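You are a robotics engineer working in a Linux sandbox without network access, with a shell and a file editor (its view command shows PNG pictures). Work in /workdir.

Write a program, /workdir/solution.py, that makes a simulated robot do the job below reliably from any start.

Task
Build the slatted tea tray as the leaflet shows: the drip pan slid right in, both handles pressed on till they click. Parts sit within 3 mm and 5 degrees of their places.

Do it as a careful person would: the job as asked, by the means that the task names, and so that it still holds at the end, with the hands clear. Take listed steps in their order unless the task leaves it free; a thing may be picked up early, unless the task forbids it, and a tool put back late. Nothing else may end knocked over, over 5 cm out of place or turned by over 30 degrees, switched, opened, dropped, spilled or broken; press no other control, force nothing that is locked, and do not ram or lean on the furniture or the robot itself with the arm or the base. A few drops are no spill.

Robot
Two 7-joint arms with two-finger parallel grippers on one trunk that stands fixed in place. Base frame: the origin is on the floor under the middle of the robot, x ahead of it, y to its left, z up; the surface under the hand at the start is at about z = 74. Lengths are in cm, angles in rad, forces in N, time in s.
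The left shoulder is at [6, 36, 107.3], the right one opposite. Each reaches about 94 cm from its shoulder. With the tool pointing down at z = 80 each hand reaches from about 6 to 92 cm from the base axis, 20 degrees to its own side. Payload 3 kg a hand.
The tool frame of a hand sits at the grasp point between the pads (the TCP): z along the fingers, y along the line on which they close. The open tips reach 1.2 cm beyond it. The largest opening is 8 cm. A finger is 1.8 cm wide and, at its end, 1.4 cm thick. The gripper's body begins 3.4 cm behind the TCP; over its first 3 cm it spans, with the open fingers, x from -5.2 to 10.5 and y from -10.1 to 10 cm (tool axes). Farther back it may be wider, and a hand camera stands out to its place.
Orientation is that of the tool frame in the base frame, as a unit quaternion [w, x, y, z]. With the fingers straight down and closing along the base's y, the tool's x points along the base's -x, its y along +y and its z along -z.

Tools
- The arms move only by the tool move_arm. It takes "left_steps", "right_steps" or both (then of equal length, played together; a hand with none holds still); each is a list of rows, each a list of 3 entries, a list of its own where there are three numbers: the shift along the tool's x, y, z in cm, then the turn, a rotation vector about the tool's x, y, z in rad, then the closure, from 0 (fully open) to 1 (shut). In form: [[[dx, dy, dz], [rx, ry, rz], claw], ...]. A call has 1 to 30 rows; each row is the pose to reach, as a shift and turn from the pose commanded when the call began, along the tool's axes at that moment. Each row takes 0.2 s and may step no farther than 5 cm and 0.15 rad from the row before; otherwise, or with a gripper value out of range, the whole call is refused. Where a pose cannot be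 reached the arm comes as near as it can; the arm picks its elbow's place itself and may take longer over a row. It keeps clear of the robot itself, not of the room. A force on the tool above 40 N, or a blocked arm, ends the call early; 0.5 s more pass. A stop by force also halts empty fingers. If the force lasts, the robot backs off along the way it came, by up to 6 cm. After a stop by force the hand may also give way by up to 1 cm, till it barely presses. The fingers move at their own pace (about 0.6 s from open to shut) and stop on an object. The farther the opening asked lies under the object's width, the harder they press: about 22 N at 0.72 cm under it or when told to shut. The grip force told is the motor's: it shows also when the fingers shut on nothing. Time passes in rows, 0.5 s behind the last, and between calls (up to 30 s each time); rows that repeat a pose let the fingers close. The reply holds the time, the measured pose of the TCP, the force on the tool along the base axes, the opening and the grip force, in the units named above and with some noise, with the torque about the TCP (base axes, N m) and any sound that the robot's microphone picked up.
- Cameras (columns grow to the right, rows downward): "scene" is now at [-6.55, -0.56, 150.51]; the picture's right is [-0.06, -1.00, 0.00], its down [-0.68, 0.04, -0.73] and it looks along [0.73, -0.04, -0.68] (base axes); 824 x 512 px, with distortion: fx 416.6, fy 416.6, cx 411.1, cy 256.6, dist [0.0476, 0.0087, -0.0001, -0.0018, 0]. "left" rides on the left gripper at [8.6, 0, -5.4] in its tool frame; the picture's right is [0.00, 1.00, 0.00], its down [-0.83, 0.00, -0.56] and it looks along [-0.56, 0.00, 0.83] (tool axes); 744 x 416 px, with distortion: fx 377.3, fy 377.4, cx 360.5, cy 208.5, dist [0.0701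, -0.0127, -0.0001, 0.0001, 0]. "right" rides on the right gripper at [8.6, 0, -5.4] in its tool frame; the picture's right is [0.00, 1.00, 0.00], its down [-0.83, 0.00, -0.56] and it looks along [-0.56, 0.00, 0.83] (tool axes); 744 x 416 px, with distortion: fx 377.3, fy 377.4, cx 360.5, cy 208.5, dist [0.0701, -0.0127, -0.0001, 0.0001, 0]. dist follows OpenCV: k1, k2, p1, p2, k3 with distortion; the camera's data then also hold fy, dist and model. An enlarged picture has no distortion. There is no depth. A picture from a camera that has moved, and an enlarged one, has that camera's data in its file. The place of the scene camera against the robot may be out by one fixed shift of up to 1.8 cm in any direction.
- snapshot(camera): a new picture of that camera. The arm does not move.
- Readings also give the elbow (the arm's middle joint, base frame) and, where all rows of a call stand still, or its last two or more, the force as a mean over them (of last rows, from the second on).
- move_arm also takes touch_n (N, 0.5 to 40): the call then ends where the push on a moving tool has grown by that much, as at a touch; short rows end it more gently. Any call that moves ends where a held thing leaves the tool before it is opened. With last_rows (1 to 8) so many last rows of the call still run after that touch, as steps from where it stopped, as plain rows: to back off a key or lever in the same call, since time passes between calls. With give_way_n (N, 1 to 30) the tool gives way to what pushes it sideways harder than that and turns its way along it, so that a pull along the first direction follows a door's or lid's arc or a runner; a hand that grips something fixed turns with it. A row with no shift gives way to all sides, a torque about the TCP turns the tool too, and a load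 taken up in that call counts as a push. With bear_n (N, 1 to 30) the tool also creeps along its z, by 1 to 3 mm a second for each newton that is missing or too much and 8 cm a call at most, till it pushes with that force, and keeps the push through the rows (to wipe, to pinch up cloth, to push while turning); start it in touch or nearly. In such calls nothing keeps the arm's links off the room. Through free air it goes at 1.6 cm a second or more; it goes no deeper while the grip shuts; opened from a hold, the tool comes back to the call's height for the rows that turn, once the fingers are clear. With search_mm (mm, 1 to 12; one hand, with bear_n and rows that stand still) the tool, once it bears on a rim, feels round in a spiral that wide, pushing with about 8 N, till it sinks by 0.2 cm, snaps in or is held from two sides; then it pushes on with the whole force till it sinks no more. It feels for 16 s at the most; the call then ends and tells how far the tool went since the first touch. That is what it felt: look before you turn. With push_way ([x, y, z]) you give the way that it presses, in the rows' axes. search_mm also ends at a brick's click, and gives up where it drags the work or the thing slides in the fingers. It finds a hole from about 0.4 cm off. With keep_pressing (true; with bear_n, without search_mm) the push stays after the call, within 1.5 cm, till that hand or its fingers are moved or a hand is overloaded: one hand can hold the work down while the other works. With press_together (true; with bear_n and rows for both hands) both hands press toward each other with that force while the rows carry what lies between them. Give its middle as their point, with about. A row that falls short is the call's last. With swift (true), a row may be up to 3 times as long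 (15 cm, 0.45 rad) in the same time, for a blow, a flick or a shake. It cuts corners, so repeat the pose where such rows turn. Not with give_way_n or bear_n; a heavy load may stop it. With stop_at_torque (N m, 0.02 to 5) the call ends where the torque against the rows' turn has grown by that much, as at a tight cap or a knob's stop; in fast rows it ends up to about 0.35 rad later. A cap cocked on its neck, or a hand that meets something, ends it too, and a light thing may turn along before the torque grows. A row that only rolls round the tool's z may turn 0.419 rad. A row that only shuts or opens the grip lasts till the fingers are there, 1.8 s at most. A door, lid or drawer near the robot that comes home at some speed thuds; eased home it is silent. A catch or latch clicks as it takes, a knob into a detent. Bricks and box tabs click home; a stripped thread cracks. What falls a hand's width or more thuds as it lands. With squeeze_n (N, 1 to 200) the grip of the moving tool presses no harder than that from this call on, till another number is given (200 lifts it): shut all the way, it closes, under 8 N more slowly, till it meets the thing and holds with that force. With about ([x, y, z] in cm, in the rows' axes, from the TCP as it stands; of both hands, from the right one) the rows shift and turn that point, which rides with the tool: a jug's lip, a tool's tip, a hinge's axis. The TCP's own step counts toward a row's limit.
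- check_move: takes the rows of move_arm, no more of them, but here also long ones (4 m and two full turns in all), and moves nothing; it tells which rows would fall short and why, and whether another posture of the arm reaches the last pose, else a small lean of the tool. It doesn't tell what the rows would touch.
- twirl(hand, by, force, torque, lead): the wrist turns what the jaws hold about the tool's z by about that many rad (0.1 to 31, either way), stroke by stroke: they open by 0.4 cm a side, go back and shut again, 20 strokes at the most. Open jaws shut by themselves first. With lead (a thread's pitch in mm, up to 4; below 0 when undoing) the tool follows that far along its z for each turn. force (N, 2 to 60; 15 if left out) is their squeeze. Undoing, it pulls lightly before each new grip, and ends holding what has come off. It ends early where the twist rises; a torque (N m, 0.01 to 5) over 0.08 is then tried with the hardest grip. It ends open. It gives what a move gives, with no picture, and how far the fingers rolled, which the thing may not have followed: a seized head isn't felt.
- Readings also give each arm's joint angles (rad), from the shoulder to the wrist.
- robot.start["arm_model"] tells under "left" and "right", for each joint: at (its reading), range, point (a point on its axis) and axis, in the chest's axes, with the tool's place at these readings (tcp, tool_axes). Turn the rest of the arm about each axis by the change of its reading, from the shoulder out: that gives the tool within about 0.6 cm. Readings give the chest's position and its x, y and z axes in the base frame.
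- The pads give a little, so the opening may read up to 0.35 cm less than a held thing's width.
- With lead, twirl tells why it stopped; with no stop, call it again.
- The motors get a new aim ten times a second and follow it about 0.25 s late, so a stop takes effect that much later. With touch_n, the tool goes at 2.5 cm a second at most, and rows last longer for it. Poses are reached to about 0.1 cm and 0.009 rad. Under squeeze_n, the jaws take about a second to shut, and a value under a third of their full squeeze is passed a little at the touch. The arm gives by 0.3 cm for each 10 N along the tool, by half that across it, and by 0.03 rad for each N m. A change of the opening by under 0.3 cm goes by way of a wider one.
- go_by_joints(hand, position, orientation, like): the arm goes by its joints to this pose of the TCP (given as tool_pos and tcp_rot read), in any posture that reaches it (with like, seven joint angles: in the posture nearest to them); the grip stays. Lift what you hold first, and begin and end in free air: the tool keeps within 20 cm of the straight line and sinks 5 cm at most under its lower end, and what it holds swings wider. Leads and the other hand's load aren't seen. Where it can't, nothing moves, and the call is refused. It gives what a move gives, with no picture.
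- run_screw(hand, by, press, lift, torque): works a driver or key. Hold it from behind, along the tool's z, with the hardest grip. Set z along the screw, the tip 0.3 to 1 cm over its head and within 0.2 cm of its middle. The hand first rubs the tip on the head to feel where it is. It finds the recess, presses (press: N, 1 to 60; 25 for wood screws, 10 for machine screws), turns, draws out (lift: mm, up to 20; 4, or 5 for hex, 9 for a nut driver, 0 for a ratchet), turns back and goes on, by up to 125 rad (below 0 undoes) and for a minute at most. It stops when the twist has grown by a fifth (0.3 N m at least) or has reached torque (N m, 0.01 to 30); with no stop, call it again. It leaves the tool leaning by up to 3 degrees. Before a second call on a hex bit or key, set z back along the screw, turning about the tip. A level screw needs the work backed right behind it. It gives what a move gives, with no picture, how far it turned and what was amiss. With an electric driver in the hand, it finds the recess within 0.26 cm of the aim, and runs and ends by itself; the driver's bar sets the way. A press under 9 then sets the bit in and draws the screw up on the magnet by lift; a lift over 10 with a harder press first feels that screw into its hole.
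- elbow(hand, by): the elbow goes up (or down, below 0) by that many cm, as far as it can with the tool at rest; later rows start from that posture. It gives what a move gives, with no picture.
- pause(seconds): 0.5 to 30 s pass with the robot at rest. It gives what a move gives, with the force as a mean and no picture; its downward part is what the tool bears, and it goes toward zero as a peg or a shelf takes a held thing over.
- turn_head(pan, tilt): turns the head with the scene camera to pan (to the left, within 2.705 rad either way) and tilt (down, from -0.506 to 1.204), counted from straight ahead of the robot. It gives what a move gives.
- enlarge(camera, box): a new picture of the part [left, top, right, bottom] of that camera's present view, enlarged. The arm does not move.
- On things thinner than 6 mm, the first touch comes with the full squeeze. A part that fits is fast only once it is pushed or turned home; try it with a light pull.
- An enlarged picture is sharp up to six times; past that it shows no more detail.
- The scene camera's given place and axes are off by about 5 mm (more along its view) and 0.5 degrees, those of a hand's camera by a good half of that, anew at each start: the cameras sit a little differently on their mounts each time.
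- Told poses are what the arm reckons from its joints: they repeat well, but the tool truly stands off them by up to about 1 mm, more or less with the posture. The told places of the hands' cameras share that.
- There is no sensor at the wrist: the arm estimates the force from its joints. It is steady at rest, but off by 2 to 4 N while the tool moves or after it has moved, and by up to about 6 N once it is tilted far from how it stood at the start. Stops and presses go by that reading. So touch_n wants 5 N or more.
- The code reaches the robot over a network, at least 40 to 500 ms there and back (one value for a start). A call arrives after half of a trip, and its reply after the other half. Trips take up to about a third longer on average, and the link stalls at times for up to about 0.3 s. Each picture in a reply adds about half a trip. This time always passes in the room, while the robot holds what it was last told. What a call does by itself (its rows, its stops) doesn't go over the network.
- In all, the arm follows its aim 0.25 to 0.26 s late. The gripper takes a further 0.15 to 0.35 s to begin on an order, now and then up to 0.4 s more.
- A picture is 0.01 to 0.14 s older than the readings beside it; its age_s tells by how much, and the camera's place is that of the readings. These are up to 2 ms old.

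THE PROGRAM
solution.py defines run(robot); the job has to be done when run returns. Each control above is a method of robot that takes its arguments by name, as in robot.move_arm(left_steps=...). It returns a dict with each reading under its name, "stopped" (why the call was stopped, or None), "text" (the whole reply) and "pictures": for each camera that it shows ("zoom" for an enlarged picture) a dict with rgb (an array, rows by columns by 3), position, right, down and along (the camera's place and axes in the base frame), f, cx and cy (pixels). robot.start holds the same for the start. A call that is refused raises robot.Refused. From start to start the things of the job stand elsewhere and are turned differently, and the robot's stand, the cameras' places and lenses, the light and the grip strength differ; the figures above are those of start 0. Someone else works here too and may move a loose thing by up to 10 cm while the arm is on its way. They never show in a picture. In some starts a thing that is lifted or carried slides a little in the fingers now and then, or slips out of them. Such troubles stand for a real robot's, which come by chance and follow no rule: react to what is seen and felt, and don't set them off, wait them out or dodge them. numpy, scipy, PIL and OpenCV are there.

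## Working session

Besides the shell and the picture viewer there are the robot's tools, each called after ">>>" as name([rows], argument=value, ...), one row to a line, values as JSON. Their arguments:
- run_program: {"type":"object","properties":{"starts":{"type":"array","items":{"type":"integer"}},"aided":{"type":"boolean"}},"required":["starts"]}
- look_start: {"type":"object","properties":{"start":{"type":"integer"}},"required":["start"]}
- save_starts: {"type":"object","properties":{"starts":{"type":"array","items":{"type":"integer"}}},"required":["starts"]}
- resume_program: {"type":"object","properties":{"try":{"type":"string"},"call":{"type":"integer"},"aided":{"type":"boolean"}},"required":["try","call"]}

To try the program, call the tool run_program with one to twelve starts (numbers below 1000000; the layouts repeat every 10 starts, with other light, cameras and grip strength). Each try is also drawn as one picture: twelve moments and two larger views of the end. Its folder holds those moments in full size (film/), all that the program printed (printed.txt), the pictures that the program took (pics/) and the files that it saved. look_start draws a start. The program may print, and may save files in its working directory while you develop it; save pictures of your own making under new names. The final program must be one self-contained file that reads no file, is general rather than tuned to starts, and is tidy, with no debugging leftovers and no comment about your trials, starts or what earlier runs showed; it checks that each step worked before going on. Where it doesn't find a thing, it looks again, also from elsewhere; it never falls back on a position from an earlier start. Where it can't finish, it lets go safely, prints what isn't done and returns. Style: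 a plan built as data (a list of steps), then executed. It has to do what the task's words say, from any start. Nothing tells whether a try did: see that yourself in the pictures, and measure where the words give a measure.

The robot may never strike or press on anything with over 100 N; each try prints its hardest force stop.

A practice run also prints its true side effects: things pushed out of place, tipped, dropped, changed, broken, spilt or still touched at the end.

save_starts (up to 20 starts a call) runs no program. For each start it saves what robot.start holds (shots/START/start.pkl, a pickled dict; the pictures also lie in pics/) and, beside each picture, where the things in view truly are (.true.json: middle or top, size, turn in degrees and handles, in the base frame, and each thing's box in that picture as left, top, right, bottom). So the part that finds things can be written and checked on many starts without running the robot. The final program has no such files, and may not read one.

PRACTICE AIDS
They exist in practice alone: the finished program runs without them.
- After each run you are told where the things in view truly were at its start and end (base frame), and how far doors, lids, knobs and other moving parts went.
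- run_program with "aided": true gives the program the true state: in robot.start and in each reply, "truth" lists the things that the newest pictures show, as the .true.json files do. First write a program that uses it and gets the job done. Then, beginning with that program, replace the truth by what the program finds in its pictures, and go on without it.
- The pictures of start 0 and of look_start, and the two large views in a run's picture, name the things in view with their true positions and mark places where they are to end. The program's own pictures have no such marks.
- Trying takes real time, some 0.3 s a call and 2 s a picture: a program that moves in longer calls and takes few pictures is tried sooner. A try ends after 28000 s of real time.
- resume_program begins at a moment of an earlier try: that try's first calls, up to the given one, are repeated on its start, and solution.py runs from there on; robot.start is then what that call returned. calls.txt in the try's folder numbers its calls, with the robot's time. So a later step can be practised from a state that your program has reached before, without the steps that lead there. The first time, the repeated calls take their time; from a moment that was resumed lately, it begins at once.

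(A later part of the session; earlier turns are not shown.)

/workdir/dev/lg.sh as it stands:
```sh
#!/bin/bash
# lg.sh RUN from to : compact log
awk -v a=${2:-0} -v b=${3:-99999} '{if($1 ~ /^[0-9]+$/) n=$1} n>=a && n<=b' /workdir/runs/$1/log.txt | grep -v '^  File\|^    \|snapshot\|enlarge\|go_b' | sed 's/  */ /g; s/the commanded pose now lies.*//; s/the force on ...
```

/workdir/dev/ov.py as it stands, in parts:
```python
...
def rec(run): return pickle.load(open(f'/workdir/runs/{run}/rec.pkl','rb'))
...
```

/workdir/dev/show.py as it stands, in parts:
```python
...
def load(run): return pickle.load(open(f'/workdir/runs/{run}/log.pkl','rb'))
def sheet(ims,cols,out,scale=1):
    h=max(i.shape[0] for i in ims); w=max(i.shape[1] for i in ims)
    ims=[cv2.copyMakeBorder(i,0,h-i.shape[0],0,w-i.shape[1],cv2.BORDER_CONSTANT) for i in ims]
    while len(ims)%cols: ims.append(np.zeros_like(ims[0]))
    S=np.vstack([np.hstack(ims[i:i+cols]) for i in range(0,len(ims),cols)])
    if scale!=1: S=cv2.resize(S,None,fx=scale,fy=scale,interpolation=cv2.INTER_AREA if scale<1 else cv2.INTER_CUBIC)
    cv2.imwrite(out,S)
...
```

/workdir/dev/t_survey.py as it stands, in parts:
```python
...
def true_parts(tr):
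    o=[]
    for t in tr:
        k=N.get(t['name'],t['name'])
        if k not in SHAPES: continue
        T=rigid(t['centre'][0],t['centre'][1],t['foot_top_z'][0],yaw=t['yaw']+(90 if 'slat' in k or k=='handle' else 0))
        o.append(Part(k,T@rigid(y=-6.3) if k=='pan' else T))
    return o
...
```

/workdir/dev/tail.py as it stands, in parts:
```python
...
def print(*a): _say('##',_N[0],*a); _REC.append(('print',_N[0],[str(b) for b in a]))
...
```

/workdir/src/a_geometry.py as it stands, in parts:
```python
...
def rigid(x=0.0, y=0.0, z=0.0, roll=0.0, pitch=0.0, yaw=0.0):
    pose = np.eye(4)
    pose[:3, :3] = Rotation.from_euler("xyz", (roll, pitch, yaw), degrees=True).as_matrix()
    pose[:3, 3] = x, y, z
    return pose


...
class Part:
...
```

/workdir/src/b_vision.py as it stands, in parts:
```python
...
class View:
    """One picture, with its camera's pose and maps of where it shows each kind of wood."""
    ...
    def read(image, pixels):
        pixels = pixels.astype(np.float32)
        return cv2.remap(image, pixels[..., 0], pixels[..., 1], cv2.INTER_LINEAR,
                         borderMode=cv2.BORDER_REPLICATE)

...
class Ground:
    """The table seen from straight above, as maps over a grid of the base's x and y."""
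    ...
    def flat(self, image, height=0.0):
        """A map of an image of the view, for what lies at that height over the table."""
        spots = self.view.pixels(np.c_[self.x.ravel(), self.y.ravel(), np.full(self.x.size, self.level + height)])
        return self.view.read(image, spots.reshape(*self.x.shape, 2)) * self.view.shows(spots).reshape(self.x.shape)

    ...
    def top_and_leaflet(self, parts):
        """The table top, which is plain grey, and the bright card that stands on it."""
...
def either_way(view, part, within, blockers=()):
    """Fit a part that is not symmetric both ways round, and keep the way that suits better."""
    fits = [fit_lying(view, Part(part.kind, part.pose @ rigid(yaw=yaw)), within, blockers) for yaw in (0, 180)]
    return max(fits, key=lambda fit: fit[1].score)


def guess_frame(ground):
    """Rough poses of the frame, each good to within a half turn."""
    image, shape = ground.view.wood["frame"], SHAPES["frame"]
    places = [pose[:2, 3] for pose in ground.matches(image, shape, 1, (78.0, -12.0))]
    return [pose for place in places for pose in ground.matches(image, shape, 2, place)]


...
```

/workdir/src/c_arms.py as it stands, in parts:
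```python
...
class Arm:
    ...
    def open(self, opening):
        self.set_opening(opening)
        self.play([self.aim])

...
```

```bash
cd /workdir && cat dev/t_survey.py dev/show.py dev/raw.py; ls runs/012_start25 runs/012_start25/pics | head -60; python3 dev/t_plan.py
```

```text
import sys,time; sys.path.insert(0,'dev')
from show import *
exec(open('src/a_geometry.py').read()+open('src/b_vision.py').read())
np.set_printoptions(precision=2,suppress=True,linewidth=200)
N={'tea tray frame':'frame','drip pan':'pan','notched bearer':'bearer','tray handle':'handle'}
def true_parts(tr):
    o=[]
    for t in tr:
        k=N.get(t['name'],t['name'])
        if k not in SHAPES: continue
        T=rigid(t['centre'][0],t['centre'][1],t['foot_top_z'][0],yaw=t['yaw']+(90 if 'slat' in k or k=='handle' else 0))
        o.append(Part(k,T@rigid(y=-6.3) if k=='pan' else T))
    return o
def overlay(rgb,view,parts):
    im=np.ascontiguousarray(rgb[:,:,::-1])
    for p in parts:
        for u,v in np.round(Edges(view,p.shape,inv(view.pose)@p.pose,[q.solid() for q in parts if q is not p]).pixels).astype(int): im[v,u]=(0,255,0)
    return im
if __name__=='__main__':
  ims=[]
  for s in range(10):
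    L={t:p for t,p,_ in load(f'004_start{s}')};tr=true_parts(L['truth']);t0=time.time()
    v=View(L['table']);g=Ground(v,74.);f,lk=max([either_way(v,Part('frame',p),2.) for p in guess_frame(g)],key=lambda f:f[1].score);t1=time.time()
    F=tr[0].pose
    sh=F[:3,3]-f.pose[:3,3];base=rigid(*sh)@v.told
    F=rigid(*F[:3,3],yaw=heading(F)+wrap(2*(heading(f.pose)-heading(F)))/2)
    x=adjust([v],f.shape,lambda v,x:inv(rigid(*x)@base)@F,[1.5,1,1.5]);v.pose=rigid(*x)@base
    P=find_loose(g,{'pan':1,'bearer':2,'dark slat':3,'pale slat':3,'handle':2},[Part('frame',F)])
    er=[];sc=[]
    for p in P:
        q=min([q for q in tr if q.kind==p.kind],key=lambda q:apart(q.pose,p.pose));d=wrap(heading(q.pose)-heading(p.pose))
        er.append((apart(q.pose,p.pose),abs(d if p.kind=='pan' else wrap(2*d)/2)));sc.append(likeness(v,p.shape,p.pose).score)
    print(s,'frame',numbers(inv(tr[0].pose)@f.pose)[[0,1,5]],round(lk.score,2),round(likeness(v,f.shape,F).score,2),x+sh,len(P),np.max(er,0),np.round(sc,2),[round(likeness(v,p.shape,p.pose).score,2) for p in P if p.kind=='pan'],round(t1-t0,1),round(time.time()-t1,1))
    im=overlay(L['table']['rgb'],v,P+[Part('frame',F)])
    for tp in g.top_and_leaflet(P+[Part('frame',F)]):
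        c=hull(np.c_[g.x[tp],g.y[tp]]);cv2.polylines(im,[v.pixels(np.c_[c,np.full(len(c),74)]).astype(np.int32)],True,(255,255,0))
    ims.append(im[60:430])
  sheet([ims[k] for k in (0,3,5,9)],2,'pics/a.png')
import pickle,sys,cv2,numpy as np
def load(run): return pickle.load(open(f'/workdir/runs/{run}/log.pkl','rb'))
def sheet(ims,cols,out,scale=1):
    h=max(i.shape[0] for i in ims); w=max(i.shape[1] for i in ims)
    ims=[cv2.copyMakeBorder(i,0,h-i.shape[0],0,w-i.shape[1],cv2.BORDER_CONSTANT) for i in ims]
    while len(ims)%cols: ims.append(np.zeros_like(ims[0]))
    S=np.vstack([np.hstack(ims[i:i+cols]) for i in range(0,len(ims),cols)])
    if scale!=1: S=cv2.resize(S,None,fx=scale,fy=scale,interpolation=cv2.INTER_AREA if scale<1 else cv2.INTER_CUBIC)
    cv2.imwrite(out,S)
if __name__=='__main__':
    L={t:p for t,p,_ in load(sys.argv[1])}
    ims=[]
    for t in sys.argv[3:]:
        im=np.ascontiguousarray(L[t]['rgb'][:,:,::-1]); cv2.putText(im,t,(5,20),0,.7,(0,255,255),2); ims.append(im)
    sheet(ims,2,sys.argv[2])
# raw.py RUN n,n.. : raw pictures by log call number
import sys,glob,re,cv2; sys.path.insert(0,'dev')
from show import sheet
run=sys.argv[1]
calls=[int(l.split()[0]) for l in open(f'runs/{run}/log.txt') if re.match(r'\d+ (snapshot|enlarge)',l)]
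fs=[f for f in sorted(glob.glob(f'runs/{run}/pics/*.png'),key=lambda f:int(f.split('/')[-1].split('_')[0])) if '/000_' not in f]
ims=[]
for n in sys.argv[2].split(','):
    im=cv2.imread(fs[len(fs)-len(calls)+calls.index(int(n))]); cv2.putText(im,n,(5,25),0,.8,(0,255,255),2); ims.append(im)
sheet(ims,int(sys.argv[4]) if len(sys.argv)>4 else 2,'pics/a.png',float(sys.argv[3]) if len(sys.argv)>3 else 1)
runs/012_start25:
calls.txt
film
film.png
log.txt
pics
printed.txt
rec.pkl
solution.py

runs/012_start25/pics:
000_left.json
000_left.png
000_right.json
000_right.png
000_scene.json
000_scene.png
005_scene.json
005_scene.png
006_zoom.json
006_zoom.png
010_right.json
010_right.png
012_right.json
012_right.png
015_right.json
015_right.png
017_right.json
017_right.png
020_right.json
020_right.png
028_zoom.json
028_zoom.png
032_right.json
032_right.png
044_zoom.json
044_zoom.png
048_right.json
048_right.png
062_zoom.json
062_zoom.png
067_right.json
067_right.png
079_zoom.json
079_zoom.png
083_right.json
083_right.png
086_right.json
086_right.png
092_zoom.json
092_zoom.png
093_zoom.json
093_zoom.png
0 13 leaf 95.75 R:pan[87,-43,93]>[82,-37,165]g[8,6,0,0]c1.4 R:handle[66,-8,42]>[68,-36,75]c0.7 R:handle[58,-2,107]>[60,17,120]c0.7 P R:frame[82,-10,-89]>[72,-12,160]c3.3 Br R:frame[72,-12,160]>[78,-20,120]c1.8 Br L:darks[83,19,169]>[70,0,165]c0.5 D L:darks[83,14,-173]>[70,0,165]g[2,0,0,0]c0.9 D L:darks[82,6,5]>[73,2,15]g[-4,0,0,0]c1.0 D P Pr L:pales[70,22,-98]>[67,11,-105]c0.3 P H H
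1 8 leaf 95.25 R:frame[80,-7,-102]>[80,-7,0]c1.4 P R:frame[80,-7,0]>[78,-25,-80]c1.7 Br Br L:darks[83,13,-11]>[76,-2,-15]g[-2,0,0,0]c0.8 D L:darks[84,8,-6]>[76,-2,0]g[0,0,0,18]c1.2 D L:darks[93,20,-16]>[76,-2,-15]g[-4,0,0,18]c2.3 D P L:pales[69,20,-3]>[66,12,0]c0.2 P L:pales[77,26,156]>[66,12,150]c0.4 P H H
2 8 leaf 95.5 R:pan[81,-31,-171]>[79,-32,180]g[0,15,0,0]c1.1 R:frame[81,-9,-111]>[80,-8,0]c1.4 P R:frame[80,-8,0]>[79,-28,-80]c1.9 Br Br L:darks[84,14,0]>[74,-2,60]g[-2,0,0,0]c1.0 D L:darks[85,10,4]>[76,-2,45]g[-2,0,0,10]c1.4 D RAKE RAKE L:darks[84,25,-72]>[74,-6,-75]g[-2,0,0,0]c1.1 D P P L:pales[66,30,-75]>[61,18,-75]c0.2 P H H
3 9 leaf 96.25 R:frame[81,-14,-81]>[82,-12,0]c1.4 P R:bearer[69,-24,91]>[60,-38,105]g[0,0,0,-10]c1.4 R:frame[82,-12,0]>[78,-22,-60]c1.7 Br B L:darks[80,20,-63]>[73,-1,-45]c1.1 D L:darks[82,9,157]>[73,-1,150]g[2,0,0,0]c1.2 D L:darks[84,1,-5]>[73,0,15]g[-4,0,0,-10]c1.6 D P P P H R:handle[65,-6,-3]>[62,-7,0]g[0,0,0,-18]c1.0 H
4 24 leaf 96.0 R:frame[80,-10,78]>[80,-18,0]c2.1 P R:frame[80,-18,0]>[79,-36,70]c2.8 Br Br L:darks[82,12,11]>[74,-1,15]g[-2,0,0,0]c0.7 D L:darks[83,6,-4]>[76,-2,0]g[0,0,0,-10]c0.7 D L:darks[90,24,161]>[76,-2,165]g[4,0,0,-10]c1.9 D P L:pales[68,20,4]>[66,12,0]c0.2 P L:pales[71,25,-15]>[66,12,-15]c0.3 P H H
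5 7 leaf 97.25 R:pan[84,-38,-162]>[80,-38,180]g[8,6,0,0]c1.2 R:bearer[77,-30,3]>[56,16,90]g[0,0,9,0]c3.0 R:frame[80,-16,-177]>[78,-14,-10]c1.8 P R:frame[78,-14,-10]>[76,-22,80]c1.5 Br B L:darks[81,14,-25]>[66,-4,-15]c1.7 D L:darks[93,22,-21]>[56,12,-90]g[-4,0,0,-18]c3.7 D RAKE L:darks[81,0,48]>[56,12,90]g[-4,0,9,0]c3.1 D P P L:pales[76,26,-9]>[66,12,-15]c0.4 P H H
6 6 leaf 95.25 R:frame[80,-12,-89]>[80,-12,0]c1.4 P R:frame[80,-12,0]>[78,-32,70]c2.2 Br Br L:darks[81,11,29]>[74,-1,60]c0.4 D L:darks[81,30,-68]>[73,-4,-75]c0.7 D L:darks[87,20,177]>[76,-2,150]g[4,0,0,0]c1.4 D P P L:pales[70,21,-141]>[64,16,-135]c0.2 P H H
7 6 leaf 96.0 R:bearer[67,-29,-97]>[61,-26,-75]g[0,0,9,0]c1.3 R:frame[82,-19,-93]>[80,-19,-10]c2.3 P R:frame[80,-19,-10]>[78,-26,-70]c1.6 Br B L:darks[80,13,70]>[61,14,60]c1.0 D L:darks[86,3,-8]>[62,14,45]g[-2,0,0,-18]c2.7 D R:darks[86,-3,-6]>[76,-6,-75]g[-6,0,0,-10]c2.8 D P L:pales[71,15,-113]>[66,12,-165]c0.3 P P Hr H
8 7 leaf 95.5 R:handle[66,-15,150]>[60,-12,135]c0.8 R:frame[80,-14,-92]>[79,-13,-10]c1.4 P R:frame[79,-13,-10]>[78,-28,-90]c1.6 Br B R:darks[82,0,3]>[76,-2,30]g[0,0,0,18]c1.1 D L:darks[77,18,133]>[74,-1,60]c0.7 D L:darks[87,8,-22]>[76,-6,-60]g[-2,0,0,-18]c1.8 D P P L:pales[70,20,92]>[64,16,90]c0.2 P H H
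9 5 leaf 95.5 R:frame[80,-11,99]>[80,-18,0]c2.2 P R:frame[80,-18,0]>[79,-28,80]c1.8 Br B Dr L:darks[80,23,-107]>[74,-2,-105]c0.5 D L:darks[82,11,1]>[76,-2,-45]g[-2,0,0,0]c0.9 D P Pr L:pales[68,21,-4]>[66,12,0]c0.2 P H H
```

```bash
cd /workdir && dev/lg.sh 012_start23 253 290 260; cat runs/012_start23/printed.txt | tail -30; cat runs/012_start23/calls.txt | tail -5
```

```text
253 r move 6 [ 60.37 -12.14 84.55 0.24 0.1 6.31] w 2.63 F [1.0, 2.3, 2.1] t 567.8 
 fit 254 handle [ 60.42 -12.3 74.12 0. 0. 6.92] [0.92 0.91 0.66] 190
255 r move 2 [ 60.41 -12.32 79.7 0.35 0.09 6.77] w 2.63 F [1.6, 2.3, 0.0] t 569.8 
256 r move 5 {'touch_n': 10.0} [ 60.41 -12.32 77.05 0.35 0.09 6.77] w 2.63 F [2.2, 1.4, -0.1] t 571.9 
257 r move 1 [ 60.44 -12.31 77.1 -0.11 0.12 7.11] w 1.3 F [2.8, 1.3, -0.1] t 573.4 
258 r move 19 [ 78.41 -34.83 86.82 -0.15 -0.2 20.73] w 1.3 F [1.5, 0.1, -1.1] t 578.1 
 fit 259 handle [ 78.37 -34.78 83.98 -0.14 -0.62 20.56] [0.86 0.78 0.61] 93
## 259 moving: held [-0.03 0.07 0.06 0.01 -0.42 -0.17] 0.86133206
 fit 259 frame [ 75.86 -25.27 74.12 0. 0. 110.54] [0.94 0.99 0.98] 168
260 r move 6 [ 79.45 -34.47 83.58 0.02 0.11 20.62] w 1.3 F [1.8, 0.7, -0.1] t 581.1 
261 r move 1 {'bear_n': 20.0, 'search_mm': 4.0} [ 79.24 -34.62 82.4 -0.32 0.17 20.73] w 1.3 F [2.5, 1.4, 3.3] t 585.7 stopped in row 1 (right hand): it sank and bears again, or is held from two sides; the commanded pose is now the measured one the right tool w
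262 r move 1 [ 79.24 -34.62 82.28 -0.32 0.17 20.73] w 2.6 F [1.0, 0.2, 1.1] t 587.1 
263 r move 2 [ 79.29 -34.65 86.3 -0.32 0.17 20.73] w 2.6 F [2.5, 1.9, 0.6] t 588.4 
264 r move 3 [ 73.55 -29.57 93.07 0.03 0.11 26.13] w 7.97 F [1.4, -0.2, 1.4] t 590.6 
 fit 265 frame [ 75.85 -25.29 74.12 0. 0. 110.75] [0.94 0.88 0.86] 576
 fit 265 handle [ 79.26 -34.51 79.38 0. -0.07 -159.08] [0.91 0.96 0.87] 229
## 265 left handle [ 0.07 -0.02 0.06 0. -0.07 0.17] 0.91
266 r move 8 [64.73 -6.2 84.52 -0.23 -0.01 -3.67] w 2.58 F [2.3, 0.7, 0.9] t 593.9 
 fit 267 handle [ 64.73 -6.27 74.12 0. 0. 177.03] [0.89 0.9 0.64] 190
268 r move 2 [64.75 -6.31 79.63 0.23 0.12 -2.98] w 2.58 F [2.3, 0.3, 0.1] t 596.0 
269 r move 5 {'touch_n': 10.0} [64.68 -6.21 77.12 0.23 0.01 -2.98] w 2.58 F [2.3, 1.6, 0.3] t 598.7 
270 r move 1 [64.73 -6.22 77.05 0.23 0.01 -2.98] w 1.3 F [2.2, 1.5, 0.8] t 600.1 
271 r move 10 [ 71.41 -16.38 86.75 -0.34 0.06 20.73] w 1.3 F [2.4, 0.8, -0.5] t 603.0 
 fit 272 handle [ 71.43 -16.38 83.98 -0.35 -0.97 21.09] [0.85 0.79 0.77] 92
## 272 moving: held [ 0.02 0.01 0.13 -0.01 -1.03 0.35] 0.84514254
 fit 272 frame [ 75.97 -25.3 74.12 0. 0. 110.82] [0.91 0.9 1. ] 178
273 r move 7 [ 72.48 -16.02 83.52 0.01 0.7 20.73] w 1.3 F [1.6, 0.3, 1.0] t 606.2 
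274 r move 1 {'bear_n': 20.0, 'search_mm': 4.0} [ 72.29 -16.14 82.37 0.1 0.56 20.73] w 1.3 F [-1.6, 1.6, 2.1] t 609.5 stopped in row 1 (right hand): it sank and bears again, or is held from two sides; the commanded pose is now the measured one the right tool w
275 r move 1 [ 72.37 -16.16 82.34 0.1 0.56 20.73] w 2.6 F [1.1, 1.3, 0.3] t 611.5 heard: pop
276 r move 2 [ 72.37 -16.11 86.3 -0.03 0.47 20.73] w 2.6 F [0.4, 0.2, -0.8] t 612.8 
277 r move 3 [ 71.34 -23.64 93.12 0.08 -0.24 14.93] w 7.99 F [2.1, 2.1, -1.5] t 614.8 
 fit 278 frame [ 75.92 -25.26 74.12 0. 0. 110.7 ] [0.94 0.8 0.77] 562
 fit 278 handle [ 72.61 -16.01 79.12 0. 0.62 -158.76] [0.9 0.96 0.95] 229
## 278 right handle [-0.18 0.03 -0.2 0. 0.62 0.53] 0.9
279 r move 3 [ 64.94 -25.02 96. 0. -0.11 -0.34] w 7.99 F [2.5, 2.3, 0.4] t 617.2 
67 drip pan [-0.07 -0.04 -0.03  0.   -0.31 -0.09] 0.95
93 back bearer [-0.05  0.01 -0.04  0.   -0.06 -0.11] 0.92
98 front bearer: the bearer cannot pass between the leaflet and the door
121 front bearer [ 0.    0.02 -0.07 -0.   -0.32  0.11] 0.95
150 dark slat in notch 1 [ 0.02  0.07 -0.01  0.   -0.05 -0.25] 0.86
179 dark slat in notch 3 [ 0.    0.05 -0.05  0.    0.03  0.16] 0.92
210 dark slat in notch 5 [-0.02 -0.02 -0.09 -0.    0.23  0.56] 0.82
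224 pale slat in notch 2 [ 0.07  0.04  0.05 -0.   -0.33  0.51] 0.94
238 pale slat in notch 4 [ 0.03 -0.01 -0.    0.    0.06  0.14] 0.96
252 pale slat in notch 6 [ 0.04  0.02  0.03 -0.   -0.12 -0.01] 0.93
265 left handle [ 0.07 -0.02  0.06  0.   -0.07  0.17] 0.91
278 right handle [-0.18  0.03 -0.2   0.    0.62  0.53] 0.9
276 612.8 s move_arm
277 614.8 s move_arm
278 615.1 s snapshot
279 617.2 s move_arm
280 619.4 s go_by_joints
```

```bash
cd /workdir && python3 - <<'E'
import sys; sys.path.insert(0,'dev')
from ov import *
import glob
for run in sorted(glob.glob('runs/01[012]*')):
    R=rec(run.split('/')[1])
    for r in R:
        if r[0]=='call' and ('bear_n' in r[3] or 'heard' in r[4].get('text','')):
            t=[l for l in r[4]['text'].split('\n') if l and not l.startswith(('left_','right_','time_s','chest','head','truth'))]
            print(run,r[1],' | '.join(t)[:420])
print([k for k in R[5][4].keys()] if R[5][0]=='call' else '')
E
```

```text
Traceback (most recent call last):
  File "<stdin>", line 5, in <module>
  File "/workdir/dev/ov.py", line 6, in rec
    def rec(run): return pickle.load(open(f'/workdir/runs/{run}/rec.pkl','rb'))
                         ~~~~~~~~~~~^^^^^^^^^^^^^^^^^^^^^^^^^^^^^^^^^^^^^^^^^^^
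EOFError: Ran out of input
```

```bash
cd /workdir && python3 - <<'E'
import sys; sys.path.insert(0,'dev')
from ov import *
import glob
for run in sorted(glob.glob('runs/01[012]*')):
    try: R=rec(run.split('/')[1])
    except Exception as e: print(run,'norec'); continue
    for r in R:
        if r[0]=='call' and ('bear_n' in r[3] or 'heard' in r[4].get('text','')):
            t=[l for l in r[4]['text'].split('\n') if l and not l.startswith(('left_','right_','time_s','chest','head','truth'))]
            print(run[5:],r[1],' | '.join(t).replace('stopped in row 1 (right hand): ','').replace('the commanded pose is now the measured one','')[:330])
            keys=list(r[4].keys())
print(keys)
E
```

```text
runs/010_start1 norec
runs/010_start4 norec
runs/010_start6 norec
011_start11 62 right joints allow a turn about the tool's z of: [2.269, -4.014] | the right tool went since the first touch: [-0.23, -0.1, -0.9] | heard: snap | it sank and bears again, or is held from two sides; 
011_start11 77 right joints allow a turn about the tool's z of: [2.618, -3.665] | the right tool went since the first touch: [-0.08, 0.0, -0.8] | heard: snap | it sank and bears again, or is held from two sides; 
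012_start20 296 right joints allow a turn about the tool's z of: [2.269, -4.189] | the right tool went since the first touch: [-0.23, 0.08, -0.92] | heard: snap | it sank and bears again, or is held from two sides; 
012_start20 310 right joints allow a turn about the tool's z of: [2.618, -4.014] | the right tool went since the first touch: [-0.15, -0.03, -0.78] | heard: snap | it sank and bears again, or is held from two sides; 
012_start23 261 right joints allow a turn about the tool's z of: [2.793, -3.491] | the right tool went since the first touch: [-0.21, -0.17, -0.88] | heard: snap | it sank and bears again, or is held from two sides; 
012_start23 274 right joints allow a turn about the tool's z of: [2.618, -4.014] | the right tool went since the first touch: [-0.21, -0.07, -0.8] | heard: snap | it sank and bears again, or is held from two sides; 
012_start23 275 right joints allow a turn about the tool's z of: [2.618, -4.014] | heard: pop
012_start28 282 right joints allow a turn about the tool's z of: [2.269, -4.189] | the right tool went since the first touch: [-0.11, 0.03, -0.86] | heard: snap | it sank and bears again, or is held from two sides; 
012_start28 295 right joints allow a turn about the tool's z of: [2.618, -4.014] | the right tool went since the first touch: [-0.28, -0.07, -0.89] | heard: snap | it sank and bears again, or is held from two sides; 
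['stopped', 'text', 'time_s', 'left_tool_pos', 'left_tcp_rot', 'left_force', 'left_mean force', 'left_moment', 'left_gripper_width', 'left_finger_force', 'left_joint angles', 'left_elbow', 'right_tool_pos', 'right_tcp_rot', 'right_force', 'right_mean force', 'right_moment', 'right_gripper_width', 'right_finger_force', 'right_joint angles', 'right_elbow', "right joints allow a turn about the tool's z of", 'the right tool went since the first touch', 'chest position', 'chest axes', 'head pan, tilt', 'heard', 'stopped in row 1 (right hand)', 'pictures']
```

```bash
cd /workdir && cat > dev/t_edge.py <<'E'
import sys,time; sys.path.insert(0,'dev')
from t_survey import true_parts,load,sheet
import glob,pickle
for f in sorted(glob.glob('src/*.py')): exec(open(f).read())
np.set_printoptions(precision=1,suppress=True,linewidth=200)
ims=[]
for k in range(10):
    L={t:p for t,p,_ in load(f'004_start{k}')};tr=true_parts(L['truth'])
    v=View(L['table']);g=Ground(v,74.)
    f=max([either_way(v,Part('frame',p),2.) for p in guess_frame(g)],key=lambda f:f[1].score)[0];v.pose=rigid(*(tr[0].pose-f.pose)[:3,3])@v.told
    top,leaf=g.top_and_leaflet(tr)
    front=[g.x[top&(np.abs(g.y-y)<.2)].min() for y in (-40,-20,0,20)]
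    sides=[(g.y[top&(np.abs(g.x-x)<.2)].min(),g.y[top&(np.abs(g.x-x)<.2)].max()) for x in (60,80)]
    print(k,np.array(front),np.array(sides).ravel(),'leaf',g.x[leaf].min(),g.y[leaf].min(),g.y[leaf].max())
    im=np.dstack([g.flat(L['table']['rgb'][:,:,c].astype(np.float32)) for c in (2,1,0)]).astype(np.uint8)
    im[top&~ndimage.binary_erosion(top)]=(0,255,0)
    ims.append(im[::-1,::-1].copy())
sheet([ims[k] for k in (0,3,7,9)],2,'pics/a.png',1.6)
E
python3 dev/t_edge.py; grep -n "left the\|slip" runs/011_start16/log.txt | cut -c1-400 | head
```

```text
0 [53.8 53.8 53.8 54. ] [-64.8  32.8 -65.2  32.5] leaf 95.75 -35.5 9.75
1 [54.5 54.5 54.5 54.8] [-62.8  32.  -62.8  32. ] leaf 95.25 -32.75 11.25
2 [53.8 54.  54.  54.2] [-63.5  32.2 -63.8  32.2] leaf 95.5 -33.0 10.25
3 [53.8 53.8 54.  54.2] [-66.  28. -66.  28.] leaf 96.25 -37.75 6.75
4 [54.2 54.2 54.  54. ] [-63.5  32.5 -63.5  32.8] leaf 96.0 -28.5 15.25
5 [53.8 54.  54.2 54.2] [-63.8  33.2 -64.   33.2] leaf 97.25 -27.0 16.75
6 [54.5 54.5 54.2 54. ] [-63.8  32.  -63.5  32.2] leaf 95.25 -29.25 15.0
7 [54.  54.2 54.2 54.5] [-66.   22.2 -66.   22.2] leaf 96.0 -43.0 1.0
8 [54.8 54.5 54.5 54.2] [-65.8  26.8 -66.   26.8] leaf 95.5 -43.0 0.0
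9 [54.2 54.2 54.2 54.5] [-63.2  32.5 -63.5  32.5] leaf 95.5 -32.75 11.75
58:44 r move 11  [ 66.42 -31.05  77.31  -4.73   0.05  79.36] w 0.0 F [0.9, -0.1, 1.9] t 95.0 stopped in row 8 (right hand): the held thing left the tool; the commanded pose is now the measured one
59:## 44 left handle: the part slipped out of the fingers
```

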